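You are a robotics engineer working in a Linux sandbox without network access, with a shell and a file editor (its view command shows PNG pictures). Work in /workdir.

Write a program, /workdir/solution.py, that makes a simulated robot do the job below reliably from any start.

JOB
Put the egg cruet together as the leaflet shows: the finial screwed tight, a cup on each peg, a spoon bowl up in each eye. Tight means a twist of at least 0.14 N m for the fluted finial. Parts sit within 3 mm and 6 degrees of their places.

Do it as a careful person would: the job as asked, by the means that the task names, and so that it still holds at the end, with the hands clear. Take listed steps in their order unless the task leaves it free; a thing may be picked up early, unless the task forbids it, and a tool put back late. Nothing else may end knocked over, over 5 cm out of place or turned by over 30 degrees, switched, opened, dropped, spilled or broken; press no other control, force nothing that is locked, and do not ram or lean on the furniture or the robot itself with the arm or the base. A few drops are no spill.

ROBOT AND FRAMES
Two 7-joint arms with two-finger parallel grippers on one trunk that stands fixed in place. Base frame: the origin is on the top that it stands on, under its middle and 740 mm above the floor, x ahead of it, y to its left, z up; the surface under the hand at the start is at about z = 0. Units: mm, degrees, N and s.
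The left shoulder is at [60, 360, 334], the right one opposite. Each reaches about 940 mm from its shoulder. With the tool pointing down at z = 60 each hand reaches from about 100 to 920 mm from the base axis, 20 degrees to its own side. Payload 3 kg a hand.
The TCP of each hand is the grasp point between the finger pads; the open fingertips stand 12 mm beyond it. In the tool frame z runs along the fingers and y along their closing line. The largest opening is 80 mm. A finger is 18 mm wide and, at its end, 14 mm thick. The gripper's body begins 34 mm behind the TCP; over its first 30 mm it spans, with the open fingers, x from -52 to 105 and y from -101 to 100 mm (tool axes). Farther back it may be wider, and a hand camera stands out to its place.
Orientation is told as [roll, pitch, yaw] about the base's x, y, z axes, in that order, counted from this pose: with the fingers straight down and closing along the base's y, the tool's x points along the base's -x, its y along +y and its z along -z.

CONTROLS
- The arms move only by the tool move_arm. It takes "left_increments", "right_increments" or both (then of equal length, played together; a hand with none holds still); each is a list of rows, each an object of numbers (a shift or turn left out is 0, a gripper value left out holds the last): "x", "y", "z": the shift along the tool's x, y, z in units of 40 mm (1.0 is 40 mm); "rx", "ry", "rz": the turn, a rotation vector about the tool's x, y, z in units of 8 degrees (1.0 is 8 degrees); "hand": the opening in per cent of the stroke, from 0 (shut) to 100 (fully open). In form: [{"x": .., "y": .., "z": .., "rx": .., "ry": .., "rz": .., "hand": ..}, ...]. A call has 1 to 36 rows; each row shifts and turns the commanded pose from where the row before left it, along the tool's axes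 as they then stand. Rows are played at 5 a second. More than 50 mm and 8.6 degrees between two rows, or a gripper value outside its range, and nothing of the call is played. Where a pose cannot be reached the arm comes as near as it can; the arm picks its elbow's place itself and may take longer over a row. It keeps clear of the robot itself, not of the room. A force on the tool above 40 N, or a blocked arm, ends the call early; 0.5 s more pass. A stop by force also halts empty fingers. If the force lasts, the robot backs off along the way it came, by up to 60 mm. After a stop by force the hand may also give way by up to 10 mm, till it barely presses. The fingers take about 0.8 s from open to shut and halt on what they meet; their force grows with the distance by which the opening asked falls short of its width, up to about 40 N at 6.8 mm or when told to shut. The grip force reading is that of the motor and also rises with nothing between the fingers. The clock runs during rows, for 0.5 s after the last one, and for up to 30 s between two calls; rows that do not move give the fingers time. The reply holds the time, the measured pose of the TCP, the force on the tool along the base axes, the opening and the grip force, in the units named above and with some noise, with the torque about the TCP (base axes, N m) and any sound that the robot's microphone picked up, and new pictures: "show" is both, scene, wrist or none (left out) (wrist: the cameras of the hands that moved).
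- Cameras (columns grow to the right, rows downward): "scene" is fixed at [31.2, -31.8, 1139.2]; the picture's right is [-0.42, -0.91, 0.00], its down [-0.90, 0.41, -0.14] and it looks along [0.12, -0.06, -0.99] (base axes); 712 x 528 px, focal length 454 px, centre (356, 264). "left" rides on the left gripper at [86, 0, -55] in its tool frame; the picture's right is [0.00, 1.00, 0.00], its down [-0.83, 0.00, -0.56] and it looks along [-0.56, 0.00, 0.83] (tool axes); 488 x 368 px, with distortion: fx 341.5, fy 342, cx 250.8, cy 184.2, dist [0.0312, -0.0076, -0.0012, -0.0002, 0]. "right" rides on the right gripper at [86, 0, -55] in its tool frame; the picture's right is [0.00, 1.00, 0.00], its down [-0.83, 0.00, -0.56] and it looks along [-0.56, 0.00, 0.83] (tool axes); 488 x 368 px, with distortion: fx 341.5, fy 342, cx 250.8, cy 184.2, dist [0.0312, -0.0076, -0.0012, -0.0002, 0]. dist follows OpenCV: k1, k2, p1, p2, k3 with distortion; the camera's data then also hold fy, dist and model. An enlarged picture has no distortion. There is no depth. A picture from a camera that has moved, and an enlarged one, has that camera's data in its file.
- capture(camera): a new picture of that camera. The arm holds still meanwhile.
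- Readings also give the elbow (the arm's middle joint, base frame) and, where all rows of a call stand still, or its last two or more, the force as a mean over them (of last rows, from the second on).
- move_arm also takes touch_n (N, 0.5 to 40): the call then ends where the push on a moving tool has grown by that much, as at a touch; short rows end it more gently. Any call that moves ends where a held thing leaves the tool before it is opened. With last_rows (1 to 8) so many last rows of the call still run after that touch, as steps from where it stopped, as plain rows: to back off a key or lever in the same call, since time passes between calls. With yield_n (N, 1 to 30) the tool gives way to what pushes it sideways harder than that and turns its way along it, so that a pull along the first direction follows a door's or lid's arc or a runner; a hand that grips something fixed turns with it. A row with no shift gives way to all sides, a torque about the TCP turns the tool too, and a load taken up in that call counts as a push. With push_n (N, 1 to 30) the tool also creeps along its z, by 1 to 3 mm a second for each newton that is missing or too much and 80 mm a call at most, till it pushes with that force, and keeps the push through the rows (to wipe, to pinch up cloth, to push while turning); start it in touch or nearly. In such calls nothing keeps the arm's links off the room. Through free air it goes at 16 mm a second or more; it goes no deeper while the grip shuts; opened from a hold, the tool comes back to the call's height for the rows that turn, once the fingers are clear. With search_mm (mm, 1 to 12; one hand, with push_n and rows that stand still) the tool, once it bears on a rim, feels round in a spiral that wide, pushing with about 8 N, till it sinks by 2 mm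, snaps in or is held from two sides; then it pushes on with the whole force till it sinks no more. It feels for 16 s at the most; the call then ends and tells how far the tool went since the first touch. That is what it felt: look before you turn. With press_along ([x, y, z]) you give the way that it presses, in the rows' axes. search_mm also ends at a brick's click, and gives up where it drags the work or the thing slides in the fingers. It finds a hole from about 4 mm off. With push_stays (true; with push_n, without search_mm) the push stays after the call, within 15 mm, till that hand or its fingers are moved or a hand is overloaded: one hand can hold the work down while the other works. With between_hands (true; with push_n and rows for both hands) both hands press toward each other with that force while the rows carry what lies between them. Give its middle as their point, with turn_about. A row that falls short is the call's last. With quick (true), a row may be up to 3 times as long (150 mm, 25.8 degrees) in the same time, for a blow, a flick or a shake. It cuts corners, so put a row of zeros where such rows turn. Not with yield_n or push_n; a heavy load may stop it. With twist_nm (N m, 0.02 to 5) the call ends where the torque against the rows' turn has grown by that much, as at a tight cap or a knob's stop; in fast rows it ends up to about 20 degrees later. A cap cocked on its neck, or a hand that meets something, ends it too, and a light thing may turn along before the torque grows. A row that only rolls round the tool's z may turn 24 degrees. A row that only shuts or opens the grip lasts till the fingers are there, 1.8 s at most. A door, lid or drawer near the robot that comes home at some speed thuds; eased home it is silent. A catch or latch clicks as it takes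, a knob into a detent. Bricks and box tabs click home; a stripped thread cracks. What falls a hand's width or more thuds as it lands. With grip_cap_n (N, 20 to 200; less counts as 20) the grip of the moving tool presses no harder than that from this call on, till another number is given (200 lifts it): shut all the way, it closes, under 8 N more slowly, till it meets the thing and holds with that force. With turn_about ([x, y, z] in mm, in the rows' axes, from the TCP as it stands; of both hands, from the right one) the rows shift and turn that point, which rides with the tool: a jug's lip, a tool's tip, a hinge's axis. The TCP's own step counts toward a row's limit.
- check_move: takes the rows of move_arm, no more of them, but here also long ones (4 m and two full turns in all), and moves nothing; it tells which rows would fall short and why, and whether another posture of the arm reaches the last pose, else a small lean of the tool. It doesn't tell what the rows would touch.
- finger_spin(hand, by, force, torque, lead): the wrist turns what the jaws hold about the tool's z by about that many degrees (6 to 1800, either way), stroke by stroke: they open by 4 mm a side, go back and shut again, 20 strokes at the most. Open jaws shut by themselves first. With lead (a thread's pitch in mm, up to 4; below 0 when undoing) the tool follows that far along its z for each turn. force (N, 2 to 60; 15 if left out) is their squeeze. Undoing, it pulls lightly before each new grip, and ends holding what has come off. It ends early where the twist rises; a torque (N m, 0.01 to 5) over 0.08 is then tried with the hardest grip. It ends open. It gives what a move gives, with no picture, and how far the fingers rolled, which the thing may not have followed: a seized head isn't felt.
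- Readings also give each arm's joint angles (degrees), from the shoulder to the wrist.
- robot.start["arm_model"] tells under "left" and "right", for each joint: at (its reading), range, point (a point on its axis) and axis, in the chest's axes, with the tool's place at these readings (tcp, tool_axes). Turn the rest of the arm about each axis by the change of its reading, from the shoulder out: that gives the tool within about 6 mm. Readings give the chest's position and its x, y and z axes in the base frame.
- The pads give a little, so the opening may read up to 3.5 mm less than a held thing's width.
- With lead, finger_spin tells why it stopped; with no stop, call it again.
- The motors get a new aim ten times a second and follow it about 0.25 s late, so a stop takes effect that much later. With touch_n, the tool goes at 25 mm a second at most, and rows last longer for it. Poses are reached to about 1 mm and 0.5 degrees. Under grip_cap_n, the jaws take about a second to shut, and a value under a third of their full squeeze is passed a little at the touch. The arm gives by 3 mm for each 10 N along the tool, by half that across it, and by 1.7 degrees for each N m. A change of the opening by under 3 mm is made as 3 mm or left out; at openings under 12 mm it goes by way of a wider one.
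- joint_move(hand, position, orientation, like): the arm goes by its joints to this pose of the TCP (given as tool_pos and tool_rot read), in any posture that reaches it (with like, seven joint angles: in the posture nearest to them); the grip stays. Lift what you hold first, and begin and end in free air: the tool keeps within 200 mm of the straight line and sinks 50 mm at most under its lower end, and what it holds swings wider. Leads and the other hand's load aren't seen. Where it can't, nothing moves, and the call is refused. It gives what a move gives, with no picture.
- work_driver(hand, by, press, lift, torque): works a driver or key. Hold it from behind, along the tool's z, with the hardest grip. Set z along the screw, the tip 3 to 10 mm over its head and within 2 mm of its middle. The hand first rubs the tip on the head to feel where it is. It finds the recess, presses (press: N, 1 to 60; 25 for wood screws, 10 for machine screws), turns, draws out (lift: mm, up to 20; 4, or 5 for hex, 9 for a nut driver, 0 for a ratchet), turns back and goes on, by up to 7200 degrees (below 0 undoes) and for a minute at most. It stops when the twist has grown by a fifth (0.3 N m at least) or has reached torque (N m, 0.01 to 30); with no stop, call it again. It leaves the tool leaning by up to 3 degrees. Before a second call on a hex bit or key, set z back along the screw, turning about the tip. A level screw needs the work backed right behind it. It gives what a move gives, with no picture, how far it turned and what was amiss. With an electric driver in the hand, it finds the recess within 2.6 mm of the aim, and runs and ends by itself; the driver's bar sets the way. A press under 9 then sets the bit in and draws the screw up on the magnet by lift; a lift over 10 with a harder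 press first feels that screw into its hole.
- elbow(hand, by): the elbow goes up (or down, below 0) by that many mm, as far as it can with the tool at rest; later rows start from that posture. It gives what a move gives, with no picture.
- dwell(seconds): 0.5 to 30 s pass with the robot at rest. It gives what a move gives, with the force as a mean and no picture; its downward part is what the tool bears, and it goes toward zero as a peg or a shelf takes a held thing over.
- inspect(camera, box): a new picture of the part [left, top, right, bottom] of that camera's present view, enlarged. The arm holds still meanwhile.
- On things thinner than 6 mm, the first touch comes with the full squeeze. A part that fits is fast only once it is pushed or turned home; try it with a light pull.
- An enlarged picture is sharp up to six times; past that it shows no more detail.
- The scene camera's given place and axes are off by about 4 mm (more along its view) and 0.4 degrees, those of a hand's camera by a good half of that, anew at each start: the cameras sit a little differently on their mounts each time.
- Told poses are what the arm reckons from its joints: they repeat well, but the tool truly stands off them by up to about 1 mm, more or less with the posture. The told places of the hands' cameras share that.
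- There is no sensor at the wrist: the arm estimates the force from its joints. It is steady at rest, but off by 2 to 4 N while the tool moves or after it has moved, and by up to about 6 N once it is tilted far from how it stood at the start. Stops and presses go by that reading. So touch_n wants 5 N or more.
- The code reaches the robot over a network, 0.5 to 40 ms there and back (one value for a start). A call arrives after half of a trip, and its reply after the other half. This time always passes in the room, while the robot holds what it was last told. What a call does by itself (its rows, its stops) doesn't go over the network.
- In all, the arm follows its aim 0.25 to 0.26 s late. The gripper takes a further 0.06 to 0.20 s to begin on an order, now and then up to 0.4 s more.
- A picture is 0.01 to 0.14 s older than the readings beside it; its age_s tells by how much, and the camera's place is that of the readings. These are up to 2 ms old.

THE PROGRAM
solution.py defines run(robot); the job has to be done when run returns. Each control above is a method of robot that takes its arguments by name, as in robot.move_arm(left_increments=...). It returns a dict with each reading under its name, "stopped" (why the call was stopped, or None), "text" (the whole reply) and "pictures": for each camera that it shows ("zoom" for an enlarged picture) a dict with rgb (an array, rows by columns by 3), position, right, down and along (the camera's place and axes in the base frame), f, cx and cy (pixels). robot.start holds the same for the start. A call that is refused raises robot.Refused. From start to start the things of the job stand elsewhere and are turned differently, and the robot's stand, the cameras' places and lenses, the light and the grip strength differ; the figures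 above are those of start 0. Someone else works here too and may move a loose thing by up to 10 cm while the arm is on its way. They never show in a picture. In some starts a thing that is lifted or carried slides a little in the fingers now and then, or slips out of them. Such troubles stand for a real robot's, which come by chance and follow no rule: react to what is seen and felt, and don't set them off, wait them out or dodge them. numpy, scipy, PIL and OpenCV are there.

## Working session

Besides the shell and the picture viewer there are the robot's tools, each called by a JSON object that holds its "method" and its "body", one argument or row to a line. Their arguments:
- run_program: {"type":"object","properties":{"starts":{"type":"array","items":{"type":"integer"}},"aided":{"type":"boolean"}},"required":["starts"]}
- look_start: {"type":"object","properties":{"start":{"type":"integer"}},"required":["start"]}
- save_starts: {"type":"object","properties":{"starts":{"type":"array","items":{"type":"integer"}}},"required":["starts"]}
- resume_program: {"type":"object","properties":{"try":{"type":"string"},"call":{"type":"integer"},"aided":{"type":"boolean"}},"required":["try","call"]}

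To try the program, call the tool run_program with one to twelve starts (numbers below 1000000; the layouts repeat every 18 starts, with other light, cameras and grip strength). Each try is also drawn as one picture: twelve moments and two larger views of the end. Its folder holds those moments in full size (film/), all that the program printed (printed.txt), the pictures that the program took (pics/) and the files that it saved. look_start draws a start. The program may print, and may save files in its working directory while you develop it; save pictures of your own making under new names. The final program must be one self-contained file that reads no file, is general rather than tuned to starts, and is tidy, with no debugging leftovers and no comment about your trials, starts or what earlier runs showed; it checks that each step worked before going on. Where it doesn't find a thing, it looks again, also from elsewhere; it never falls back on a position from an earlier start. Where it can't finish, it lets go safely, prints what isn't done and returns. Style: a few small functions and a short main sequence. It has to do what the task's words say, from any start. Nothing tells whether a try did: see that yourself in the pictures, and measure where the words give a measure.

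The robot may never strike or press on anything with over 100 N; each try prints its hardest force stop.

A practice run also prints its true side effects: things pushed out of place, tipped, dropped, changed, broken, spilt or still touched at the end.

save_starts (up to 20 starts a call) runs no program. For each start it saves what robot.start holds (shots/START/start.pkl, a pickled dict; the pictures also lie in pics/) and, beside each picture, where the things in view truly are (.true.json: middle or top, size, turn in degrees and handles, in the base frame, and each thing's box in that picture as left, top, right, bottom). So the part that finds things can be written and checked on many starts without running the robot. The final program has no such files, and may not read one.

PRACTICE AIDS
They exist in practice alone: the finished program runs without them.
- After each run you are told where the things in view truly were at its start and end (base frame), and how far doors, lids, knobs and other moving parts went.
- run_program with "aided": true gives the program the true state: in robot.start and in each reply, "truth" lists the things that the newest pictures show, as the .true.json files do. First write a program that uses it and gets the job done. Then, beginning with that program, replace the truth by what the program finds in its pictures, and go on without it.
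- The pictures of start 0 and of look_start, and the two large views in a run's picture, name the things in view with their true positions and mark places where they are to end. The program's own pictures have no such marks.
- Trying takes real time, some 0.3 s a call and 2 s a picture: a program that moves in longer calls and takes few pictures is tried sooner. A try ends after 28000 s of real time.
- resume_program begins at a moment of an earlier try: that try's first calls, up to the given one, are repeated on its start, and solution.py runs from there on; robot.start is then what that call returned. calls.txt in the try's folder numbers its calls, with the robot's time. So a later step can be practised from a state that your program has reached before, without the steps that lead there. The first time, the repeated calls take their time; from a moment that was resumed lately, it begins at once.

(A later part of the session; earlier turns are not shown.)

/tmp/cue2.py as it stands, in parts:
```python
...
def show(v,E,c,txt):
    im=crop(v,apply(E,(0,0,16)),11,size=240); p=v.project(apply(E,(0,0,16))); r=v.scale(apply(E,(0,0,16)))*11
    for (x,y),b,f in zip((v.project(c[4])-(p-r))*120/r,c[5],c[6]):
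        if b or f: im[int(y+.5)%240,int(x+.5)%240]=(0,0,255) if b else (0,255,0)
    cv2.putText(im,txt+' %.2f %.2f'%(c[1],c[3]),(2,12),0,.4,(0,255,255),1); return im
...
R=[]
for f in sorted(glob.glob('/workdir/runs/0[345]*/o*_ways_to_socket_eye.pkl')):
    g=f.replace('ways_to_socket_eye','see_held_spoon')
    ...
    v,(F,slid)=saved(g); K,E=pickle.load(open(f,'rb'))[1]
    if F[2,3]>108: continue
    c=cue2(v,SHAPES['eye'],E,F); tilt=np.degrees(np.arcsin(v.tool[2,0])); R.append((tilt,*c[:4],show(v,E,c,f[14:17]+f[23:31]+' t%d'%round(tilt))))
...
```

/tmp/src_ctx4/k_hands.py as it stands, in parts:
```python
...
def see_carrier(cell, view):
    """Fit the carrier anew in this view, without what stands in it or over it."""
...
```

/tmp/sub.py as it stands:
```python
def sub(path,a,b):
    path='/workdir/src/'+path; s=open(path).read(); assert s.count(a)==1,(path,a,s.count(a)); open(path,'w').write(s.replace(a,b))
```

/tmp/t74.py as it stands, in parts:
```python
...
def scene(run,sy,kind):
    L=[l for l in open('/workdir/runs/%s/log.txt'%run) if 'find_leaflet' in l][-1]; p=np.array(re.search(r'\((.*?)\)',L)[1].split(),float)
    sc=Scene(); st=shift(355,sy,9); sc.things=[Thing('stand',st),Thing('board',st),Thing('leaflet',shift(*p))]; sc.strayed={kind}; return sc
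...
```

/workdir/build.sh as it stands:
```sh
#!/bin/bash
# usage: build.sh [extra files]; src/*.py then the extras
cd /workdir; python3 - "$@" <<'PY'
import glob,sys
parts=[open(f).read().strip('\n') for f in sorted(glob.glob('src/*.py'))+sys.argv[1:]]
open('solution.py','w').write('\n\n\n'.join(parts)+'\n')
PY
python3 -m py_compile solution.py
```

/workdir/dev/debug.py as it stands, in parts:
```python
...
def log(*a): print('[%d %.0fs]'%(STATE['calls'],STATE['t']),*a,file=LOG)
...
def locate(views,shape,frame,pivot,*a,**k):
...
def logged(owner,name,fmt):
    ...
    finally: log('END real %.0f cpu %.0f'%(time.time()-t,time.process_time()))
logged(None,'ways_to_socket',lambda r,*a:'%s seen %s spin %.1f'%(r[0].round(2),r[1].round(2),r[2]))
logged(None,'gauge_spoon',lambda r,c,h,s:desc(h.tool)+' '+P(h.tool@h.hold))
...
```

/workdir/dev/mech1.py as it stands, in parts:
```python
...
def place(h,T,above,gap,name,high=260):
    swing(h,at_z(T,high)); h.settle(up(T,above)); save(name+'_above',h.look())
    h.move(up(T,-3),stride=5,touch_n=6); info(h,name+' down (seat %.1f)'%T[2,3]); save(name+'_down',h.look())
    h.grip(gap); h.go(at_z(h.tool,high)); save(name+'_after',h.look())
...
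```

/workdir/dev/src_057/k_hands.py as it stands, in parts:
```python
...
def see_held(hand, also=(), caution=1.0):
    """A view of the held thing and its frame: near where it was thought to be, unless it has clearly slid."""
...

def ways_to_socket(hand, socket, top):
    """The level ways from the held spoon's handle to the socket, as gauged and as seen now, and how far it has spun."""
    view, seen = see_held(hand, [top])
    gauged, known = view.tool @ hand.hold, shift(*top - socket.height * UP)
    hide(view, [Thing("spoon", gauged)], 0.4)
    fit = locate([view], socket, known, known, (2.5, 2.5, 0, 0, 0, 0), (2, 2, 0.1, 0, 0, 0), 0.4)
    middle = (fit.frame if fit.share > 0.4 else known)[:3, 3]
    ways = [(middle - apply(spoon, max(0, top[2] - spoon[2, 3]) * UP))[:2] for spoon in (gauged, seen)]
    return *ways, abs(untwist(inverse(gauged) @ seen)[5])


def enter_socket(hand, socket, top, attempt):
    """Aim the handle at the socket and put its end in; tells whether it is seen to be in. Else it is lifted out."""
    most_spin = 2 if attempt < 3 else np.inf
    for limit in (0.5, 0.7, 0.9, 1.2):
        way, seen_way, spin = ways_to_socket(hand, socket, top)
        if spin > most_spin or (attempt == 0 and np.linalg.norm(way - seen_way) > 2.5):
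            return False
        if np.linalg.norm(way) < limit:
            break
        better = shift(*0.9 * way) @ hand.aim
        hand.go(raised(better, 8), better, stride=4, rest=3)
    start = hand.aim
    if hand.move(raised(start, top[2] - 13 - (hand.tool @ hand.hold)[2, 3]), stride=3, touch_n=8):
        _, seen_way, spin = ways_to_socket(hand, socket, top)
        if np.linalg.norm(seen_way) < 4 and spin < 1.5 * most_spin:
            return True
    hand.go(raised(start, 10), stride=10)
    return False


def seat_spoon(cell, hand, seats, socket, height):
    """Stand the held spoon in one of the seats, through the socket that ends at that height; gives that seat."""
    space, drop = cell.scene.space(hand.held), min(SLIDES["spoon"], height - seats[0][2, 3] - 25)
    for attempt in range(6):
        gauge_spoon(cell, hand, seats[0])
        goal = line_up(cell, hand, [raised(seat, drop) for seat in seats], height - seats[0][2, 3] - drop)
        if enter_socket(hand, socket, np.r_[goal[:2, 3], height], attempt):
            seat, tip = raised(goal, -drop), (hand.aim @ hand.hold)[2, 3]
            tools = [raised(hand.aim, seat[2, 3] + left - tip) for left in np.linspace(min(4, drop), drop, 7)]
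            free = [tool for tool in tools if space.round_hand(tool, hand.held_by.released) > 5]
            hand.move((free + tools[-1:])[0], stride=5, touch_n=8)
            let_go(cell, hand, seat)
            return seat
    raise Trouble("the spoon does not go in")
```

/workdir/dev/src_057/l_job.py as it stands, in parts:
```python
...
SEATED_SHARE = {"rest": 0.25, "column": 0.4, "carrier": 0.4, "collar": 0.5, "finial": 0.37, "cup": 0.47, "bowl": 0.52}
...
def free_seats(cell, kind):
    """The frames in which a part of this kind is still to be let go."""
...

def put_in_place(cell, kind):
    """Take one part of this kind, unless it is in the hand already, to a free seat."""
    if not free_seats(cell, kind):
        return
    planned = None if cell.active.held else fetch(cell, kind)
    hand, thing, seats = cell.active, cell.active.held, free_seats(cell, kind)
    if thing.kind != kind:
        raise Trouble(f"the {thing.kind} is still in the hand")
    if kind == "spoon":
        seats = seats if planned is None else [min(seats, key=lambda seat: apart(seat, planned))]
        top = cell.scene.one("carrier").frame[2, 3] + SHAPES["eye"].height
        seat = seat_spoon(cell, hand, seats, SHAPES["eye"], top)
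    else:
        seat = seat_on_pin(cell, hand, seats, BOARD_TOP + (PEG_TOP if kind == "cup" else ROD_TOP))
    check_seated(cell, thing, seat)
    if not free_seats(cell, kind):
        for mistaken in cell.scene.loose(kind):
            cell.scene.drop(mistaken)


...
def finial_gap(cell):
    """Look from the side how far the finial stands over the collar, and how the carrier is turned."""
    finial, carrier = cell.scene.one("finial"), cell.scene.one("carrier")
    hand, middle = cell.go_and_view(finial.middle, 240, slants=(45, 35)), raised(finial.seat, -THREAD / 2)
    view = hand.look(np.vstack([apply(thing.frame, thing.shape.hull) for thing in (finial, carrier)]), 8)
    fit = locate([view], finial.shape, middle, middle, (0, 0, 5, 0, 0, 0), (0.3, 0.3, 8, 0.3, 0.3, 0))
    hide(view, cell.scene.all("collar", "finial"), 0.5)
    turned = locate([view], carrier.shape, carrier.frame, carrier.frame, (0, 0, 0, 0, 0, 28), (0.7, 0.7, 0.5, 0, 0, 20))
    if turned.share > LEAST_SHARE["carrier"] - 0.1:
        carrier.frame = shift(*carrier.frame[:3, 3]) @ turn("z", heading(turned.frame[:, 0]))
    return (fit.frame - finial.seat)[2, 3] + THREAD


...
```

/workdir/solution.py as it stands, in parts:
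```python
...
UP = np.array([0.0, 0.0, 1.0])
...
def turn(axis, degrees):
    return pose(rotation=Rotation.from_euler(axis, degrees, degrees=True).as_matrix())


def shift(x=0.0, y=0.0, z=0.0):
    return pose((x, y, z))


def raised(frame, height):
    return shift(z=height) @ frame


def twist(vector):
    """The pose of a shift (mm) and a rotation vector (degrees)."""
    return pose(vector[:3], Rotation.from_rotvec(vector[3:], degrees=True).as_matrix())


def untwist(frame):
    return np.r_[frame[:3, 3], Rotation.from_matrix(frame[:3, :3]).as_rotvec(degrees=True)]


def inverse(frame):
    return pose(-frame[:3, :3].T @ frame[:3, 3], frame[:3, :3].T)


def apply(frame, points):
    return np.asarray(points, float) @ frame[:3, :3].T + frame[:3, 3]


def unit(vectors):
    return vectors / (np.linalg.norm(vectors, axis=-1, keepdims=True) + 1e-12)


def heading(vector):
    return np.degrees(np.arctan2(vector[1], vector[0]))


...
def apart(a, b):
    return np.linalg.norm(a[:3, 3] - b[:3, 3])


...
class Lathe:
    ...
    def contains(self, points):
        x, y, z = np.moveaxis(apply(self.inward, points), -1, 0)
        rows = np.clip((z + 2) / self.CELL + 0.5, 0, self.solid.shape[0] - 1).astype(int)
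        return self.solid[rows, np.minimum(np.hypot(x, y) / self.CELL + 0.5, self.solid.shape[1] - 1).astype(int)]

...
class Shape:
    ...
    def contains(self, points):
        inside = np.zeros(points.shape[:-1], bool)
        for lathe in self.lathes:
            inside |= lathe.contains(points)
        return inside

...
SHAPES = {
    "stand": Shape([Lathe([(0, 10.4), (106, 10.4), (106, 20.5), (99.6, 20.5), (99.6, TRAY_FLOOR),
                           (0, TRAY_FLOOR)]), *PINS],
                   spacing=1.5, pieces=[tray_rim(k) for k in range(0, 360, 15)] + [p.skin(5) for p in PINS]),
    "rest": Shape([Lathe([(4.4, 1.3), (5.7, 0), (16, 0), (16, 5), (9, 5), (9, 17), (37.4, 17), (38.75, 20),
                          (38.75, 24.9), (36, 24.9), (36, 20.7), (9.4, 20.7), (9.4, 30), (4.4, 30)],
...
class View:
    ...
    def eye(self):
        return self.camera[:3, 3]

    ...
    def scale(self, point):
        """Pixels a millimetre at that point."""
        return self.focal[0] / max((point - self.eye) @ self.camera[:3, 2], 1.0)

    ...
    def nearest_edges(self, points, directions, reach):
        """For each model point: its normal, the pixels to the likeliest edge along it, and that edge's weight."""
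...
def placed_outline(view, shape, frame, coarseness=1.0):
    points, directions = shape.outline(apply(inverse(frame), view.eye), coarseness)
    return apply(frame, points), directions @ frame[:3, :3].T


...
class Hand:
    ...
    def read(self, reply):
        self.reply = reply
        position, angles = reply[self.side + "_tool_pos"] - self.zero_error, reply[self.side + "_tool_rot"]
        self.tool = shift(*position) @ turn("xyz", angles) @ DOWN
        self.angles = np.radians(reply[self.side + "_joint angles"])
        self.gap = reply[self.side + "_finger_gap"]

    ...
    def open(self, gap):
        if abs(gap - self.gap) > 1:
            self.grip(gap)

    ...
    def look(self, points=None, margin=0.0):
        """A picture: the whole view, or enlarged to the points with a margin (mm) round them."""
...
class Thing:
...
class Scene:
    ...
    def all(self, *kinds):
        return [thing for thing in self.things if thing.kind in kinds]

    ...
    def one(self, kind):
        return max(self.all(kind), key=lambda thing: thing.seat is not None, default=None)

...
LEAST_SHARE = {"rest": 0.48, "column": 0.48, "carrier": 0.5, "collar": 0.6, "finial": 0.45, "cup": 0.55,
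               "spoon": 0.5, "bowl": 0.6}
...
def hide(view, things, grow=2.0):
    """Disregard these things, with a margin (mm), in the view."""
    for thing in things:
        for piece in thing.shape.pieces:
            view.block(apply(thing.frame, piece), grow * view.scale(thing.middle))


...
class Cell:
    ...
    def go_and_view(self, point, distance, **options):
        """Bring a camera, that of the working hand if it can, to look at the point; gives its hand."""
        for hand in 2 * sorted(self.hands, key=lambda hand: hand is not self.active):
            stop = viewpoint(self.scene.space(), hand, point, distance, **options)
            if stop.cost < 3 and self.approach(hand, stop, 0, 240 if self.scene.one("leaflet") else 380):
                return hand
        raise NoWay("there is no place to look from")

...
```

```bash
cd /workdir; for f in runs/03[1-9]*/log.txt runs/04[029]*/log.txt runs/051*/log.txt; do awk -v F=$f '/choose_plan/{k=$4} /left the tool|not in the fingers/&&/!!/{print F,k,$1,$2}' $f; done | cut -c6-; cat runs/05[027]*/printed.txt | cut -c1-110 | sed 's/row [0-9]*//; s/left hand/hand/g; s/right hand/hand/g' | sort | uniq -c | sort -rn; ls runs/*/o*_ways_to_socket_hole.pkl | wc -l; grep -h "ways_to_socket eye" runs/04[029]*/log.txt runs/051*/log.txt | sed 's/.*share \([0-9.]*\).*/\1/' | sort -n | awk '{a[NR]=$1} END{print NR,a[1],a[2],a[3],a[int(NR*.01)],a[int(NR*.03)],a[int(NR*.05)],a[int(NR*.1)]}'; cat dev/miss.py dev/resume.py; cat src/a_head.py
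```

```text
034_start67/log.txt carrier [178 319s]
035_start68/log.txt column [182 321s]
035_start71/log.txt cup [459 882s]
036_start103/log.txt carrier [207 375s]
037_start83/log.txt cup [450 866s]
037_start87/log.txt cup [552 1063s]
038_start113/log.txt rest [121 250s]
038_start113/log.txt rest [154 295s]
038_start120/log.txt rest [104 212s]
040_start130/log.txt cup [496 1003s]
040_start130/log.txt cup [559 1101s]
040_start131/log.txt cup [537 1089s]
042_start157/log.txt carrier [232 435s]
042_start157/log.txt cup [618 1231s]
042_start165/log.txt finial [340 587s]
042_start167/log.txt column [159 297s]
042_start167/log.txt cup [485 984s]
042_start167/log.txt cup [515 1031s]
049_start198/log.txt spoon [644 1287s]
049_start199/log.txt cup [569 1134s]
049_start201/log.txt cup [434 843s]
049_start203/log.txt cup [414 818s]
049_start203/log.txt cup [514 970s]
      6 Trying anew: the collar could not be taken
      5 Trying anew: there is no way to place the cup as it is held
      5 Trying anew: no loose spoon was found
      4 Trying anew: the cup is not in the fingers (opening 0.0 mm)
      3 Trying anew: the spoon is not seen in its place
      3 Trying anew: the cup is not where it was seen
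      2 Trying anew: the spoon is not in the fingers (opening 0.0 mm)
      2 Trying anew: the hand did not get through: stopped in  (hand): the held thing left the tool; th
      2 Trying anew: the hand did not get through: stopped in  (hand): the held thing left the tool; 
      2 Trying anew: the finial is not where it was seen
      2 Trying anew: the collar is not where it was seen
      1 Trying anew: the spoon is not where it was seen
      1 Trying anew: the spoon does not go in
      1 Trying anew: the fingers met something at the finial
      1 Trying anew: the fingers met something at the cup
      1 Trying anew: the cup is not in the fingers (opening 31.4 mm)
      1 Trying anew: the carrier is not where it was seen
      1 Trying anew: the carrier is not in the fingers (opening 0.0 mm)
      1 Giving up: there is no way to place the cup as it is held. Not done: placing the cups, placing the spoons.
      1 Giving up: the collar could not be taken. Not done: placing the collar, placing the finial, tightening the fin
      1 Giving up: no loose spoon was found. Not done: placing the spoons.
122
698 0.37 0.38 0.38 0.39 0.46 0.50 0.53
# ---- dev only: aims beside the pin on the first attempt (twice for the column, always for the 3rd cup); no spoons
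MISS={'rest':1,'column':2,'carrier':1,'collar':1,'finial':1,'cup':1,'cups':0}
_line_up=line_up
def line_up(cell,hand,goals,clearance):
    k=hand.held.kind
    if sys._getframe(1).f_code.co_name=='seat_on_pin':
        if k=='cup' and len(free_seats(cell,'cup'))==4: log('MISS always'); goals=[shift(0,3.6)@g for g in goals]
        elif MISS[k]>0: MISS[k]-=1; log('MISS',k); goals=[shift(3,3)@g for g in goals]
    return _line_up(cell,hand,goals,clearance)
_pip=put_in_place
def put_in_place(cell,kind):
    if kind=='spoon' or kind=='cup' and len(free_seats(cell,'cup'))<=3: return
    return _pip(cell,kind)
# ---- dev only: resume after a drop; DONE are seated already, the job runs up to LAST
_find_leaflet=Cell.find_leaflet
def find_leaflet(self):
    _find_leaflet(self); self.scene.strayed={LAST}
    for k in STACK[:STACK.index(LAST)]:
        t=Thing(k,np.eye(4)); self.scene.things.append(t); t.frame=t.seat=free_seats(self,k)[0]
Cell.find_leaflet=find_leaflet
_fill=fill
def fill(cell,kind):
    _fill(cell,kind)
    if kind==LAST: raise Trouble('END OF TEST, all well')
_run3=run
def run(robot):
    for side in ('left','right'):
        if side not in robot.start.get('pictures',{}):
            robot.start.setdefault('pictures',{})[side]=robot.capture(camera=side)['pictures'][side]
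    _run3(robot)
"""Assemble the egg cruet: rest, column, carrier, collar, finial, six cups, six spoons.

Things are found by matching the outlines of their shapes to the edges in the hand cameras' pictures.
Grasps and arm postures are chosen against a model of what was seen. Poses are 4 x 4 matrices, lengths mm.
"""
from contextlib import suppress
from functools import partial
from itertools import islice, product, takewhile

import cv2
import numpy as np
from scipy.optimize import least_squares
from scipy.spatial import ConvexHull, cKDTree
from scipy.spatial.transform import Rotation

UP = np.array([0.0, 0.0, 1.0])


class Trouble(Exception):
    """A step did not work; it may be tried anew."""


class NoWay(Trouble):
    """An arm has no free way to a pose, and has not set out for it."""


# ---------------------------------------------------------------- poses

def pose(position=(0, 0, 0), rotation=np.eye(3)):
    result = np.eye(4)
    result[:3, :3], result[:3, 3] = rotation, position
    return result


def turn(axis, degrees):
    return pose(rotation=Rotation.from_euler(axis, degrees, degrees=True).as_matrix())


def shift(x=0.0, y=0.0, z=0.0):
    return pose((x, y, z))


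def raised(frame, height):
    return shift(z=height) @ frame


def twist(vector):
    """The pose of a shift (mm) and a rotation vector (degrees)."""
    return pose(vector[:3], Rotation.from_rotvec(vector[3:], degrees=True).as_matrix())


def untwist(frame):
    return np.r_[frame[:3, 3], Rotation.from_matrix(frame[:3, :3]).as_rotvec(degrees=True)]


def inverse(frame):
    return pose(-frame[:3, :3].T @ frame[:3, 3], frame[:3, :3].T)


def apply(frame, points):
    return np.asarray(points, float) @ frame[:3, :3].T + frame[:3, 3]


def unit(vectors):
    return vectors / (np.linalg.norm(vectors, axis=-1, keepdims=True) + 1e-12)


def heading(vector):
    return np.degrees(np.arctan2(vector[1], vector[0]))


def lean(frame):
    """Degrees between a frame's z and the vertical."""
    return np.degrees(np.arccos(np.clip(frame[2, 2], -1, 1)))


def apart(a, b):
    return np.linalg.norm(a[:3, 3] - b[:3, 3])
```

```bash
cd /workdir; grep -l "spoon is not in the fingers" runs/*/printed.txt; grep -B8 -A10 "spoon is not in the fingers" runs/049_start198/log.txt | cut -c1-170; for f in $(grep -l "spoon is not in the fingers" runs/05*/printed.txt); do echo $f; cat $f | cut -c1-100; done; sed -i 's/ways_to_socket_eye/ways_to_socket_hole/g; s/SHAPES\[.eye.\],E,F); tilt/SHAPES["hole"],E,F); tilt/; s/F\[2,3\]>108/F[2,3]>42/; s/(0,0,16)/(0,0,0)/g' /tmp/cue2.py; python /tmp/cue2.py
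```

```text
runs/049_start198/printed.txt
runs/050_start218/printed.txt
runs/052_start242/printed.txt
[623 1248s]   usual d [-0.  -0.  -0.   0.  -0.1  0. ] share 0.72 ev 15
[623 1248s]   see_held spoon d [-0.  -0.5  0.   0.5 -0.2  5.9] share 0.65 shown 0.47 ev 16 (372.6 -92.8 98.6) ln 0.5
[623 1248s]   ways_to_socket eye d [ 1.5  0.5  0.  -0.  -0.  -0. ] share 0.70 shown 0.57 ev 21 (371.6 -92.6 95.5) ln 0.0
[623 1248s] ways_to_socket [-0.69  0.51] seen [-0.78  0.56] cpu 3
[628 1258s]   seen_in_seat bowl d [-1.  -0.4  0.  -1.7 -0.  -1.1] share 0.85 shown 1.00 ev 24 (368.8 -91.2 45.5) ln 1.7
[634 1272s] choose_plan spoon [ 314. -414.   64.] left cost 1.3 | (315 -412 113) yaw 90 tilt 29 -> (384 -120 178) yaw -89 tilt 29 cpu 1
[636 1273s]   sees bowl d [ 0.3  0.   0.   0.  -0.8 -0.2] share 0.74 shown 1.00 ev 17 (314.9 -414.1 9.0) ln 0.8
[644 1287s]   * move_arm row 5 (left hand): the held thing left the tool;   [314.4, -412.5, 160.5] F [0.1, 0.7, -0.3] gap 0.0
[644 1287s] !! Trying anew: the spoon is not in the fingers (opening 0.0 mm)
[647 1291s] drop [('spoon', [314.0, -414.0, 111.0])] cpu 0
[652 1296s]   sees bowl d [ 0.3  0.2 -0.  -2.5  3.3 -0.2] share 0.18 shown 1.00 ev -8 (313.5 -364.7 9.0) ln 4.2
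[663 1328s] choose_plan spoon [ 314. -464.   64.] right cost 2.5 | (316 -464 109) yaw 0 tilt 45 -> (383 -119 173) yaw -179 tilt 45 cpu 5
[665 1329s]   sees bowl d [-0.8 -0.1 -0.  -0.1 -1.2 -0.2] share 0.79 shown 1.00 ev 25 (313.9 -464.2 9.0) ln 1.2
[673 1342s] take gap 18.0 cpu 0
[677 1349s]   usual d [-0.4  0.2  1.2  0.2 -0.9  0.2] share 0.76 ev 26
[677 1349s]   see_held spoon d [-0.3  0.3  1.   0.2 -0.9  0.3] share 0.76 shown 0.84 ev 27 (415.2 -296.8 120.0) ln 1.3
[677 1349s] gauge_spoon (415 -296 219) yaw 89 tilt 44 (415.4 -297.1 120.5) ln 1.1 cpu 3
[685 1362s]   usual d [ 0.7  0.1  0.1  0.8  1.4 -2.6] share 0.54 ev 13
[685 1362s]   see_held spoon d [ 0.6 -0.2  1.3  1.2  0.3 -5.5] share 0.70 shown 0.85 ev 23 (384.9 -120.6 118.3) ln 1.1
runs/050_start218/printed.txt
Trying anew: the finial is not where it was seen
Trying anew: the spoon is not in the fingers (opening 0.0 mm)
runs/052_start242/printed.txt
Trying anew: the cup is not in the fingers (opening 31.4 mm)
Trying anew: the spoon is not in the fingers (opening 0.0 mm)
677 [64.   0.8 71.   0.8]
679 [53.    0.83 84.    0.82]
681 [60.    0.79 60.    0.81]
30 5 nbefore [18. 20. 23.] before [0.   0.   0.02 0.03 0.18] diff [0.   0.   0.01 0.03 0.17]
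38 1 nbefore [23. 23. 23.] before [0.51 0.51 0.51 0.51 0.51] diff [0.47 0.47 0.47 0.47 0.47]
52 1 nbefore [18. 18. 18.] before [0. 0. 0. 0. 0.] diff [-0.07 -0.07 -0.07 -0.07 -0.07]
```

View /workdir/v/m.png

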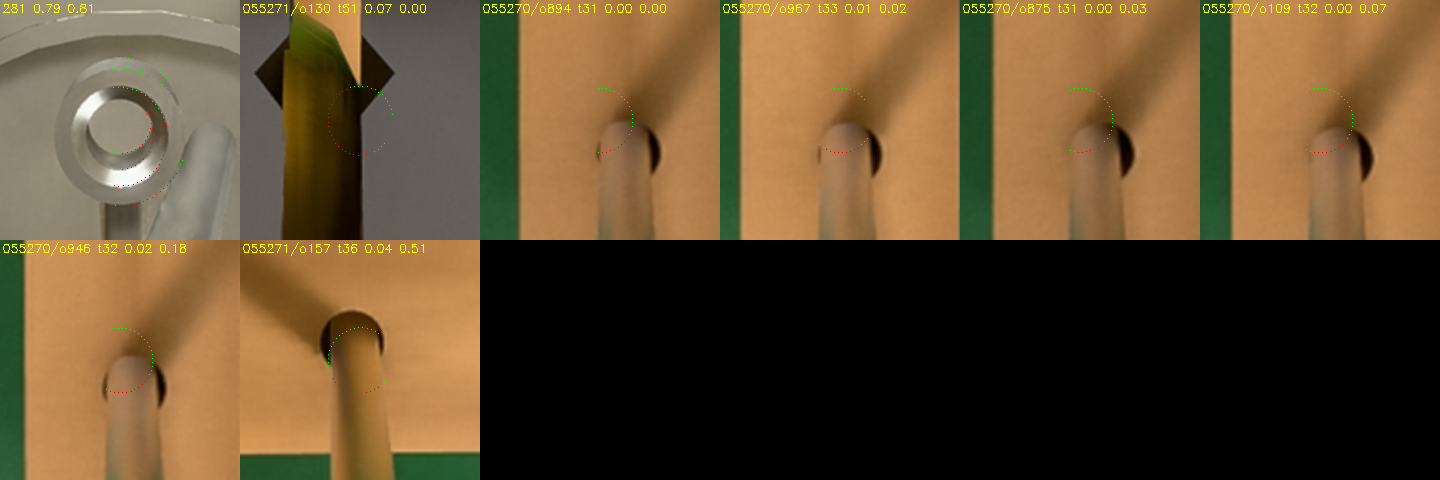

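```bash
cd /workdir; sed -i 's/ways_to_socket_hole/ways_to_socket_eye/g; s/SHAPES\["hole"\],E,F); tilt/SHAPES["eye"],E,F); tilt/; s/F\[2,3\]>42/F[2,3]<108 or "055_" in f/; s/E,(0,0,0)/E,(0,0,16)/g' /tmp/cue2.py; python /tmp/cue2.py; grep -h "ways_to_socket eye" runs/055*/log.txt | sed 's/.*share \([0-9.]*\).*/\1/' | sort -n | tr '\n' ' '
```

```text
677 [64.   0.8 71.   0.8]
679 [53.    0.83 84.    0.82]
681 [60.    0.79 60.    0.81]
15 26 nbefore [51. 56. 65.] before [0.51 0.53 0.58 0.62 0.8 ] diff [0.5  0.53 0.56 0.61 0.76]
30 130 nbefore [61. 72. 78.] before [0.32 0.41 0.51 0.6  0.82] diff [0.25 0.35 0.47 0.56 0.8 ]
38 3 nbefore [71. 75. 77.] before [0.48 0.48 0.5  0.52 0.74] diff [0.43 0.44 0.47 0.5  0.68]
45 243 nbefore [51. 78. 92.] before [0.39 0.48 0.58 0.67 0.88] diff [0.12 0.42 0.54 0.62 0.85]
52 122 nbefore [ 59.  91. 105.] before [0.29 0.34 0.59 0.7  0.85] diff [-0.02  0.26  0.45  0.53  0.73]
0.01 0.01 0.01 0.02 0.02 0.02 0.03 0.03 0.03 0.04 0.04 0.05 0.05 0.06 0.08 0.09 0.09 0.09 0.10 0.10 0.10 0.11 0.11 0.12 0.12 0.12 0.12 0.12 0.13 0.13 0.13 0.13 0.14 0.14 0.14 0.14 0.15 0.15 0.15 0.15 0.15 0.16 0.16 0.16 0.16 0.16 0.17 0.17 0.17 0.17 0.17 0.17 0.18 0.18 0.18 0.19 0.19 0.19 0.19 0.19 0.19 0.19 0.19 0.19 0.19 0.20 0.20 0.20 0.20 0.21 0.21 0.21 0.22 0.22 0.22 0.23 0.23 0.24 0.24 0.24 0.24 0.25 0.26 0.26 0.27 0.27 0.27 0.28 0.28 0.29 0.29 0.29 0.30 0.31 0.31 0.32 0.32 0.33 0.33 0.33 0.35 0.36 0.36 0.37 0.38 0.39 0.39 0.39 0.42 0.45 0.48 0.51 0.53 0.54 0.54 0.56 0.56 0.57 0.57 0.57 0.58 0.60 0.60 0.61 0.61 0.61 0.63 0.64 0.65 0.65 0.65 0.66 0.67 0.68 0.70 0.71 0.79 0.80 
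```

View /workdir/v/m.png

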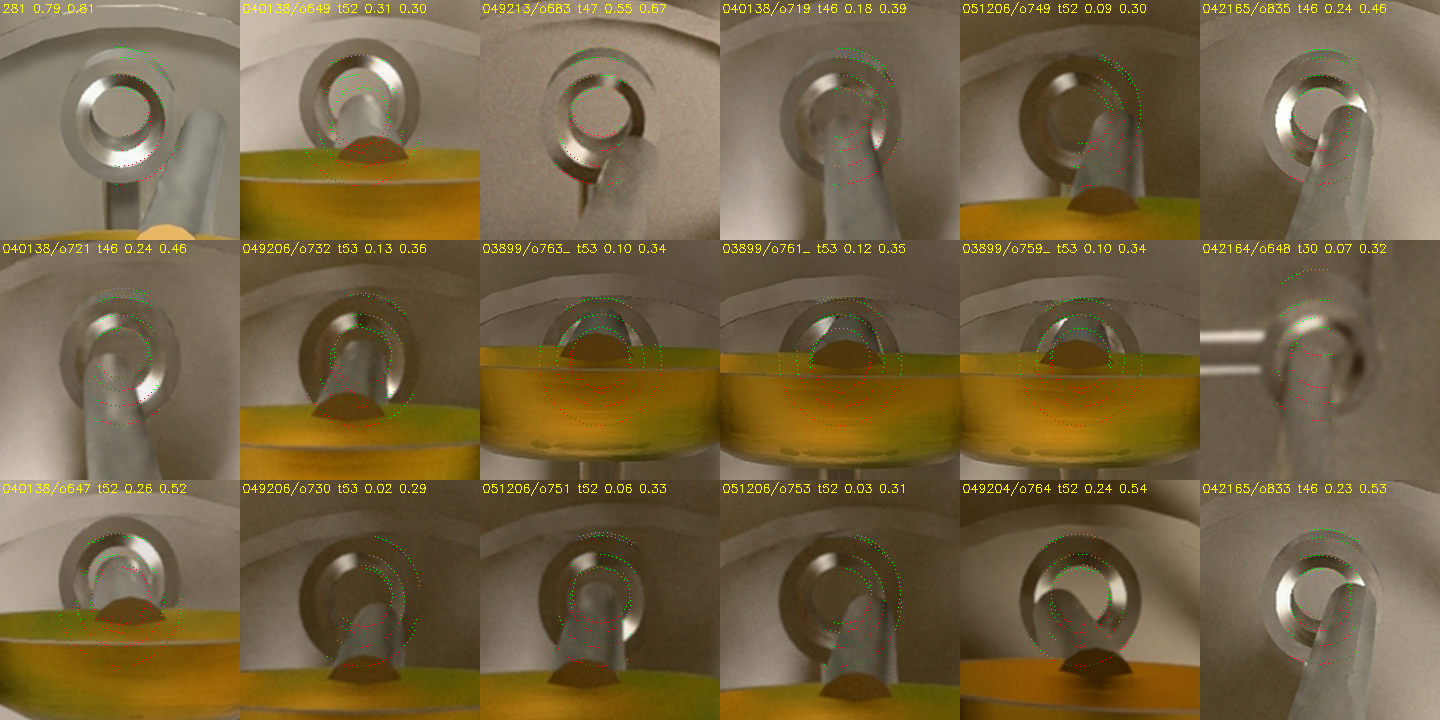

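```bash
cd /workdir; sed -n 110,215p src/h_plan.py; sed -n 1,17p src/i_find.py; sed -n 37,100p src/i_find.py; sed -n 1,40p src/f_arm.py
```

```text
        for frame in frames * thing.lies:
            lowest = max((frame @ middle)[2, 3] - 7.5, apply(frame, thing.shape.hull)[:, 2].min() + 0.9)
            tool = raised(frame @ grasp, lowest - apply(frame @ grasp, tips)[:, 2].min())
            yield inverse(tool) @ frame, [pose(tool[:3, 3], (turn("z", skew) @ tool)[:3, :3]) for skew in SKEWS]


class Plan:
    """Which hand takes a thing how, and where it lets go."""

    def __init__(self, thing=None, hand=None, grip=None, hold=None, pick=None, place=None, cost=np.inf):
        self.thing, self.hand, self.grip, self.hold = thing, hand, grip, hold
        self.pick, self.place, self.cost = pick, place, cost


def plan_place(space, hand, kind, grip, hold, goals, bound=np.inf):
    tools = np.array(alike(kind, goals)) @ inverse(hold)
    tools = tools[(tools[:, 2, 2] < 0.1) & (np.abs(tools[:, 2, 1]) < 0.35)]
    return best_stop(hand, space, tools, grip.released, bound=bound)


def plan_transfer(scene, hands, thing, goals, bound=np.inf, grips=None):
    """The cheapest way, if any, to take the thing and let go of it at one of the goals."""
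    before, after, best = scene.space(), scene.space(without=thing), Plan(cost=bound)
    skew_costs = np.abs(SKEWS) / 3 if thing.lies else 0.0
    for grip in grips or GRIPS[thing.kind]:
        tilts = grip.tilts
        if thing.lies:
            tilts = sorted(tilts, key=lambda tilt: abs(abs(tilt) - 64) + 10 * (tilt < 0))
        for rank, tilt in enumerate(tilts):
            for (hold, tools), hand in product(grasps(thing, grip, tilt), hands):
                cost = 0.15 * rank
                pick = best_stop(hand, before, tools, grip.open, skew_costs, bound=best.cost - cost)
                if pick.cost < np.inf:
                    place = plan_place(after, hand, thing.kind, grip, hold, goals, best.cost - cost - pick.cost)
                    if place.cost < np.inf:
                        best = Plan(thing, hand, grip, hold, pick, place, cost + pick.cost + place.cost)
    return best


def clearings(scene, thing):
    """The ways for the thing to rest at the roomiest spots on the board, or for a spoon in a free hole of a rack.

    What is overturned is laid on its side; the spoon rest then falls upright by itself.
    """
    if thing.kind == "spoon":
        return scene.free_holes(thing)
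    spots = apply(scene.one("board").frame, lattice((100, 340, 0, 0, 0, 0), [20] * 6)[:, :3])
    cloud = scene.space(thing).cloud
    room = cKDTree(cloud[cloud[:, 2] > BOARD_TOP + 1, :2]).query(spots[:, :2])[0]
    tilts = (83,) if thing.overturned else RESTING[thing.kind]
    return [shift(*spot) @ turn("z", yaw) @ resting(thing.kind, tilt) for spot in peaks(spots, room, 70, 3)
            for tilt in tilts for yaw in (range(0, 360, 60) if tilt % 180 else (0,))]


def cost_if(scene, hands, thing, goals, moved, frame, bound=np.inf):
    """What it would cost to take the thing to one of the goals if it, or another thing, stood in that frame."""
    known, moved.frame = moved.frame, frame
    cost = plan_transfer(scene, hands, thing, goals, bound).cost
    moved.frame = known
    return cost


def viewpoint(space, hand, target, distance, slants=(0, 15, 30), sides=range(0, 360, 30), rolls=range(0, 360, 30)):
    """A stop whose camera looks at the target from that far, slanted from the vertical as little as may be."""
    choices = [(slant, side, roll) for slant in slants for side in (sides if slant else (0,)) for roll in rolls]
    tools = [shift(*target) @ turn("z", side) @ turn("y", slant) @ turn("z", roll - side - 90) @ shift(z=distance)
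             @ turn("x", 180) @ inverse(hand.mount) for slant, side, roll in choices]
    extra = np.array([slants.index(slant) + 0.02 * rolls.index(roll) for slant, _, roll in choices])
    return best_stop(hand, space, tools, 100, extra, (0, 60))


def way_up(hand, stop, height, bend):
    """Tool poses and joint angles from over the stop up to the height; above the bend they lead away from the body."""
    low = raised(stop.tool, max(0, min(height, bend, 130) - stop.tool[2, 3]))
    rise = np.array([np.isfinite(bend) * max(0, 300 - low[0, 3]), 0, max(0, height - low[2, 3])])
    tools = np.array([shift(*share * rise) @ low for share in np.linspace(0, 1, 2 + int(rise[0] / 50))])
    return tools, hand.chain.follow(stop.angles, tools, 20, 1.0)[0]


def room_along(space, hand, tools, angles, gap):
    room = min(min(space.round_hand(tool, gap), space.round_arm(hand.chain, step)) for tool, step in zip(tools, angles))
    return min([room] + [space.round_thing(hand.held.shape, tool @ hand.hold) for tool in tools if hand.held])


def routes(space, hand, end, lowest, gap):
    """Ways up, across by the joints, and down to the end with that opening; the roomy and low ones come first."""
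    start, tight = Stop(hand.tool, hand.angles), []
    near_body, cornered = min(start.tool[0, 3], end.tool[0, 3]) < 270, bool(hand.held and start.tool[0, 3] < 180)
    for height, bend in product(np.arange(lowest, 450, 30), [0] * cornered + [np.inf] + [130] * int(near_body)):
        (up, up_angles), (down, down_angles) = (way_up(hand, stop, height, bend) for stop in (start, end))
        ends = np.clip([up_angles[-1], down_angles[-1]], hand.chain.low + 0.12, hand.chain.high - 0.12)
        angles = np.linspace(*ends, 3 + int(np.abs(ends[1] - ends[0]) @ [8, 8, 4, 8, 3, 3, 2]))
        across = hand.chain.forward(angles)[0]
        room = min(room_along(space, hand, [*up[1:-1], *across], [*up_angles[1:-1], *angles], hand.gap),
                   room_along(space, hand, down[1:], down_angles[1:], gap),
                   *(hand.round_robot(*step) for step in zip(across[1:-1], angles[1:-1])))
        way = [*up[:-1], *across], angles[-1], [*down[-2::-1], end.tool]
        if room >= 18:
            yield way
        elif room >= 5:
            tight.append((room, way))
    yield from (way for _, way in sorted(tight, key=lambda entry: -entry[0]))


# ---------------------------------------------------------------- finding things

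RESTING = {"rest": (0,), "column": (0, 90), "carrier": (0,), "collar": (0, 90), "finial": (0, 90), "cup": (0, 83, 180)}
FALLEN = {"rest": 180, "finial": 132}  # a further tilt that a part may rest with after a fall
LEAST_SHARE = {"rest": 0.48, "column": 0.48, "carrier": 0.5, "collar": 0.6, "finial": 0.45, "cup": 0.55,
               "spoon": 0.5, "bowl": 0.6}
LEAST_EVIDENCE = {"rest": 58, "column": 22, "carrier": 135, "collar": 31, "finial": 16, "cup": 78}


def resting(kind, tilt):
    """The frame of a part that rests on z = 0 with that tilt and its middle over the origin."""
    frame = turn("y", tilt) @ shift(z=-SHAPES[kind].height / 2)
    return raised(frame, -apply(frame, SHAPES[kind].hull)[:, 2].min())




def refit(view, scene, thing, span):
    """Fit a loose part anew within the span (mm) of its place; if it may lean, at any height and tilt too."""
    pivot = shift(*thing.middle) @ turn("z", heading(thing.frame[:, 2]) * thing.lies)
    swing = 8 if thing.lies or thing.kind in SPINS else 0
    slack = (30, 30, 0.3, 0, 3, 20) if thing.lies else (30, 30, 0.1, 0, 0, 3 * swing)
    fit = locate([view], thing.shape, thing.frame, pivot, (span, span, 0, 0, 0, swing), slack, 0.8, 2)
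    if not (0.25 < fit.share < 0.7 and scene.may_lean(thing)):
        return fit
    middle = Thing(thing.kind, fit.frame).middle
    starts = [np.r_[nearer * unit(view.eye - middle), 0, 0, 0] for nearer in (-8, 4, 16, 28)]
    propped = max((refine([view], thing.shape, fit.frame, shift(*middle), [20] * 6, start, 2.5) for start in starts),
                  key=lambda other: other.evidence)
    return propped if propped.share > fit.share + 0.08 else fit


def refit_in_rack(view, spoon):
    """Fit the bowl of a spoon that stands in a rack; where it is not seen as expected, it may have turned."""
    def fit(yaw, slack):
        frame = spoon.frame @ turn("z", yaw)
        return locate([view], SHAPES["bowl"], frame, frame @ shift(z=RACK_TOP / 2), (1, 1, 0, 3, 3, 0),
                      (1, 1, 0.2, 3, 3, slack))

    best = fit(0, 2)
    if best.share < 0.68:
        turned = max((fit(yaw, 10) for yaw in range(0, 360, 20)), key=lambda other: other.evidence)
        best = turned if turned.share > max(best.share + 0.08, 0.65) else best
    return best


def right_tone(view, thing):
    """Whether the black collar looks dark, and the cream column light."""
    columns, rows = np.clip(view.project(apply(thing.frame, thing.shape.skin)), 0, view.size - 1).astype(int).T
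    tone = np.median(view.rgb[rows, columns].max(1)) / np.median(view.rgb.max(2))
    return {"collar": tone < 0.85, "column": tone > 0.85}.get(thing.kind, True)


def guesses(view, scene, point, span=30):
    """For each kind of part and each way that it can rest, its rough score and its best place near the point."""
    twists, pivot = lattice((span, span, 0, 0, 0, 0), [2] * 6), shift(*point[:2], scene.floor(point))
    for kind, usual in RESTING.items():
        for tilt in {*usual, *range(0, 181, 12)} if kind in scene.strayed & scene.lacking() else usual:
            yaws = range(0, 360, 12) if tilt % 180 else range(0, SPINS[kind][1], 6) if kind in SPINS else (0,)
            frames = [pivot @ turn("z", yaw) @ resting(kind, tilt) for yaw in yaws]
            scores = np.array([rough_scores(view, SHAPES[kind], frame, pivot, twists, 1.5) for frame in frames])
            which, where = np.unravel_index(scores.argmax(), scores.shape)
            thing = Thing(kind, twist(twists[where]) @ frames[which])
            height = thing.middle[2] + scene.floor(thing.middle) - pivot[2, 3]
            thing.frame = shift(*view.ground(view.project(thing.middle), height) - thing.middle) @ thing.frame
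            if tilt in (*usual, FALLEN.get(kind)) or scene.may_lean(thing):
                yield scores.max(), thing


def identify(view, scene, point):
    """The part that best explains the edges near the point, or None; one that may lean can be half hidden."""
    best, most = None, 0
    for _, thing in sorted(guesses(view, scene, point), key=lambda guess: -guess[0])[:6]:
        fit = refit(view, scene, thing, 2.5)
        thing.frame, leeway = fit.frame, 0.55 if thing.kind in scene.lacking() and scene.may_lean(thing) else 1
        if (fit.evidence > max(most, leeway * LEAST_EVIDENCE[thing.kind]) and fit.share > LEAST_SHARE[thing.kind]
                and fit.shown > leeway * 0.6 and right_tone(view, thing) and not scene.overlaps(thing)):
            best, most = thing, fit.evidence
    return best
# ---------------------------------------------------------------- the robot's body

DOWN, CAMERA_PLACE = turn("y", 180), (85.7, 0, -54.9)
FINGER = np.array([[(-9, 0, -6), (9, 14.5, 12)], [(-10, 8, -14), (10, 21, -6)], [(-10.5, 11, -34), (10.5, 26, -14)]])
PALM = np.array([[(-19, -104, -115), (19, 100, -34)], [(-26, -45, -110), (26, 45, -65)],
                 [(-52, -15, -82), (-29, 15, -46)], [(-36, -105, -150), (36, 88, -110)]])
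TOOL_RODS = np.array([[(28, 0, -93), (80, 0, -73)], [(90, 0, -66), (90, 1, -66)], [(0, 0, -135), (0, 0, -220)]])
TOOL_RADII = np.array([7, 18, 50])
LINK_RADII = np.array([80, 65, 72, 72, 62, 50, 55])
POST_RODS, POST_RADII = np.array([[(0, 0, 0), (0, 0, 700)], [(0, 0, 90), (40, 0, 90)]]), np.array([50, 45])
PALM_RODS, PALM_RADII = np.array([[(0, -82, -56), (0, 80, -56)], [(0, -80, -125), (0, 60, -125)]]), np.array([24, 35])


def finger_boxes(gap):
    boxes = FINGER + [0, gap / 2, 0]
    return np.concatenate([boxes, np.sort(boxes * [1, -1, 1], axis=1)])


def corners(boxes):
    return np.stack([boxes[:, [i, j, k], [0, 1, 2]] for i in (0, 1) for j in (0, 1) for k in (0, 1)], 1)


def box_distance(points, boxes):
    beyond = np.maximum(boxes[:, 0] - points[:, None], points[:, None] - boxes[:, 1])
    return (np.linalg.norm(np.maximum(beyond, 0), axis=2) + np.minimum(beyond.max(2), 0)).min(initial=1e3)


def rod_distance(points, rods, radii, point_radii=0.0):
    """The least gap between balls at the points and capsules round the rods."""
    along, offset = rods[:, 1] - rods[:, 0], points[:, None] - rods[:, 0]
    share = np.clip((offset * along).sum(2) / (along * along).sum(1), 0, 1)
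    gaps = np.linalg.norm(offset - share[..., None] * along, axis=2) - radii - np.reshape(point_radii, (-1, 1))
    return gaps.min(initial=1e3)


def beads(rods, radii):
    """Capsules as rows of balls."""
    shares = np.linspace(0, 1, 7)[:, None, None]
    return (rods[:, 0] + shares * (rods[:, 1] - rods[:, 0])).reshape(-1, 3), np.tile(radii, 7)
```

```bash
cd /workdir; cat dev/sub.py; cat > /tmp/ed.py <<'E'
exec(open('/workdir/dev/sub.py').read())
sub('k_hands.py','''def ways_to_socket(hand, socket, top):
    """The level ways from the held spoon's handle to the socket, as gauged and as seen now, and how far it has spun."""
    view, seen = see_held(hand, [top])
    gauged, known = view.tool @ hand.hold, shift(*top - socket.height * UP)
    hide(view, [Thing("spoon", gauged)], 0.4)
    fit = locate([view], socket, known, known, (2.5, 2.5, 0, 0, 0, 0), (2, 2, 0.1, 0, 0, 0), 0.4)
    middle = (fit.frame if fit.share > 0.4 else known)[:3, 3]
    ways = [(middle - apply(spoon, max(0, top[2] - spoon[2, 3]) * UP))[:2] for spoon in (gauged, seen)]
    return *ways, abs(untwist(inverse(gauged) @ seen)[5])
''','''def threading(view, eye, spoon):
    """How much better an eye's rim shows before the spoon than behind it; about 0 if the handle is elsewhere."""
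    points, directions = placed_outline(view, SHAPES["eye"], eye)
    met = view.nearest_edges(points, directions, max(1.0, 0.3 * view.scale(points.mean(0))))[2]
    rays = points[:, None] + np.arange(1, 120)[:, None] * unit(view.eye - points)[:, None]
    forward = twist(np.r_[0, 0, 97, 6 * unit(np.cross(apply(inverse(spoon), view.eye), UP))]) @ shift(z=-97)
    behind, before = (SHAPES["spoon"].contains(apply(inverse(one), rays)).any(1) for one in (spoon, spoon @ forward))
    shown, hidden = (met[part].sum() / max(1, part.sum()) for part in (before & ~behind, behind))
    return shown - hidden


def ways_to_socket(hand, socket, top):
    """The level ways from the held spoon's handle to the socket, as gauged and as seen now; its spin; its threading."""
    view, seen = see_held(hand, [top])
    gauged, known, fingers = view.tool @ hand.hold, shift(*top - socket.height * UP), view.blocked.copy()
    hide(view, [Thing("spoon", gauged)], 0.4)
    fit = locate([view], socket, known, known, (2.5, 2.5, 0, 0, 0, 0), (2, 2, 0.1, 0, 0, 0), 0.4)
    place, view.blocked = fit.frame if fit.share > 0.36 else known, fingers
    ways = [(place[:3, 3] - apply(spoon, max(0, top[2] - spoon[2, 3]) * UP))[:2] for spoon in (gauged, seen)]
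    threaded = threading(view, place, gauged) if socket is SHAPES["eye"] else 1.0
    return *ways, abs(untwist(inverse(gauged) @ seen)[5]), threaded
''')
sub('k_hands.py','''    most_spin = 2 if attempt < 3 else np.inf
''','''    most_spin, least = (2, 0.2) if attempt < 3 else (np.inf, 0.1)
''')
sub('k_hands.py','''        way, seen_way, spin = ways_to_socket(hand, socket, top)
        if spin > most_spin or (attempt''','''        way, seen_way, spin, threaded = ways_to_socket(hand, socket, top)
        if spin > most_spin or threaded < least or (attempt''')
sub('k_hands.py','''        _, seen_way, spin = ways_to_socket(hand, socket, top)
        if np.linalg.norm(seen_way) < 4 and spin < 1.5 * most_spin:''','''        _, seen_way, spin, threaded = ways_to_socket(hand, socket, top)
        if np.linalg.norm(seen_way) < 4 and spin < 1.5 * most_spin and threaded > least:''')
sub('k_hands.py','''def seat_spoon(cell, hand, seats, socket, height):
    """Stand the held spoon in one of the seats, through the socket that ends at that height; gives that seat."""
''','''def seat_spoon(cell, hand, seats, socket, height, drag=np.eye(4)):
    """Stand the held spoon in one of the seats, through the socket that ends at that height; gives where it stands.

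    On its way down the spoon takes the socket along by the motion drag.
    """
''')
sub('k_hands.py','''            seat, tip = raised(goal, -drop), (hand.aim @ hand.hold)[2, 3]
            tools = [raised(hand.aim, seat''','''            seat, tip = drag @ raised(goal, -drop), (hand.aim @ hand.hold)[2, 3]
            tools = [drag @ raised(hand.aim, seat''')
sub('l_job.py','''def put_in_place(cell, kind):
    """Take one part of this kind, unless it is in the hand already, to a free seat."""
    if not free_seats(cell, kind):
        return
''','''def see_carrier(cell):
    """Look how the carrier is turned; it gives way to the lightest push."""
    carrier = cell.scene.one("carrier")
    view = cell.go_and_view(carrier.middle, 250).look(apply(carrier.frame, carrier.shape.hull), 8)
    hide(view, cell.scene.all("collar", "finial", "spoon"), 0.5)
    fit = locate([view], carrier.shape, carrier.seat, carrier.seat, (2, 2, 0, 0, 0, 28), (2, 2, 0.5, 0, 0, 20))
    if fit.share > SEATED_SHARE["carrier"]:
        carrier.frame = shift(*carrier.seat[:3, 3]) @ turn("z", heading(fit.frame[:, 0]))


def seat_in_carrier(cell, hand, seats):
    """Put the held spoon through its eye, and with it turn the carrier back if that is off its place."""
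    carrier = cell.scene.one("carrier")
    off = untwist(inverse(carrier.seat) @ carrier.frame)[5]
    back = carrier.seat @ turn("z", np.clip(-off, -8, 8) * (abs(off) > 2)) @ inverse(carrier.seat)
    return seat_spoon(cell, hand, seats, SHAPES["eye"], carrier.frame[2, 3] + SHAPES["eye"].height, back)


def put_in_place(cell, kind):
    """Take one part of this kind, unless it is in the hand already, to a free seat."""
    if not free_seats(cell, kind):
        return
    if kind == "spoon" and not cell.active.held:
        with suppress(NoWay):
            see_carrier(cell)
''')
sub('l_job.py','''        seats = seats if planned is None else [min(seats, key=lambda seat: apart(seat, planned))]
        top = cell.scene.one("carrier").frame[2, 3] + SHAPES["eye"].height
        seat = seat_spoon(cell, hand, seats, SHAPES["eye"], top)
''','''        seat = seat_in_carrier(cell, hand, seats if planned is None else [min(seats, key=partial(apart, planned))])
''')
sub('l_job.py','''    """Look from the side how far the finial stands over the collar, and how the carrier is turned."""
    finial, carrier = cell.scene.one("finial"), cell.scene.one("carrier")
''','''    """Look from the side how far the finial stands over the collar."""
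    finial, carrier = cell.scene.one("finial"), cell.scene.one("carrier")
''')
sub('l_job.py','''    hide(view, cell.scene.all("collar", "finial"), 0.5)
    turned = locate([view], carrier.shape, carrier.frame, carrier.frame, (0, 0, 0, 0, 0, 28), (0.7, 0.7, 0.5, 0, 0, 20))
    if turned.share > LEAST_SHARE["carrier"] - 0.1:
        carrier.frame = shift(*carrier.frame[:3, 3]) @ turn("z", heading(turned.frame[:, 0]))
''','')
E
python /tmp/ed.py
sed -i "s/lambda r,\*a:'%s seen %s spin %.1f'%(r\[0\].round(2),r\[1\].round(2),r\[2\]))/lambda r,*a:'%s seen %s spin %.1f thr %.2f'%(r[0].round(2),r[1].round(2),r[2],r[3]))/" dev/debug.py
cat >> dev/debug.py <<'E'
logged(None,'see_carrier',lambda r,c:'%s off %.1f'%(c.active.side,untwist(inverse(c.scene.one('carrier').seat)@c.scene.one('carrier').frame)[5]))
logged(None,'enter_socket',lambda r,h,s,t,a:'attempt %d %s'%(a,r))
E
cat > dev/swing.py <<'E'
# ---- dev only: the carrier is put on 7 degrees off; each spoon's first gauging is falsified by a swing; no cups
RNG=np.random.default_rng(); SW={'done':set()}
_gauge=gauge_spoon
def gauge_spoon(cell,hand,seat):
    _gauge(cell,hand,seat)
    if id(hand.held) not in SW['done']:
        SW['done'].add(id(hand.held)); a=RNG.uniform(0,6.28); m=RNG.uniform(1.5,5)
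        log('SWING %.1f dir %d'%(m,np.degrees(a))); hand.hold=hand.hold@twist([0,0,97,m*np.cos(a),m*np.sin(a),0])@shift(z=-97)
_sop=seat_on_pin
def seat_on_pin(cell,hand,seats,top):
    if hand.held.kind!='carrier': return _sop(cell,hand,seats,top)
    a=RNG.choice([-9,7]); log('CARRIER OFF',a)
    return _sop(cell,hand,[s@turn('z',a) for s in seats],top)@turn('z',-a)
_fill=fill
def fill(cell,kind):
    if kind!='cup': _fill(cell,kind)
E
./build.sh dev/debug.py dev/swing.py; python -c "import ast;ast.parse(open('solution.py').read())"; awk 'length>120' src/*.py; grep -c thr dev/debug.py
```

```text
def sub(path,a,b):
    path='/workdir/src/'+path; s=open(path).read(); assert s.count(a)==1,(path,a,s.count(a)); open(path,'w').write(s.replace(a,b))
def cut(path,a,b,new):
    """replace from the start of a up to (not including) b; b=None: to the end"""
    path='/workdir/src/'+path; s=open(path).read(); assert s.count(a)==1,(path,a,s.count(a)); i=s.index(a); j=len(s) if b is None else s.index(b,i+1)
    open(path,'w').write(s[:i]+new+s[j:])
1
```

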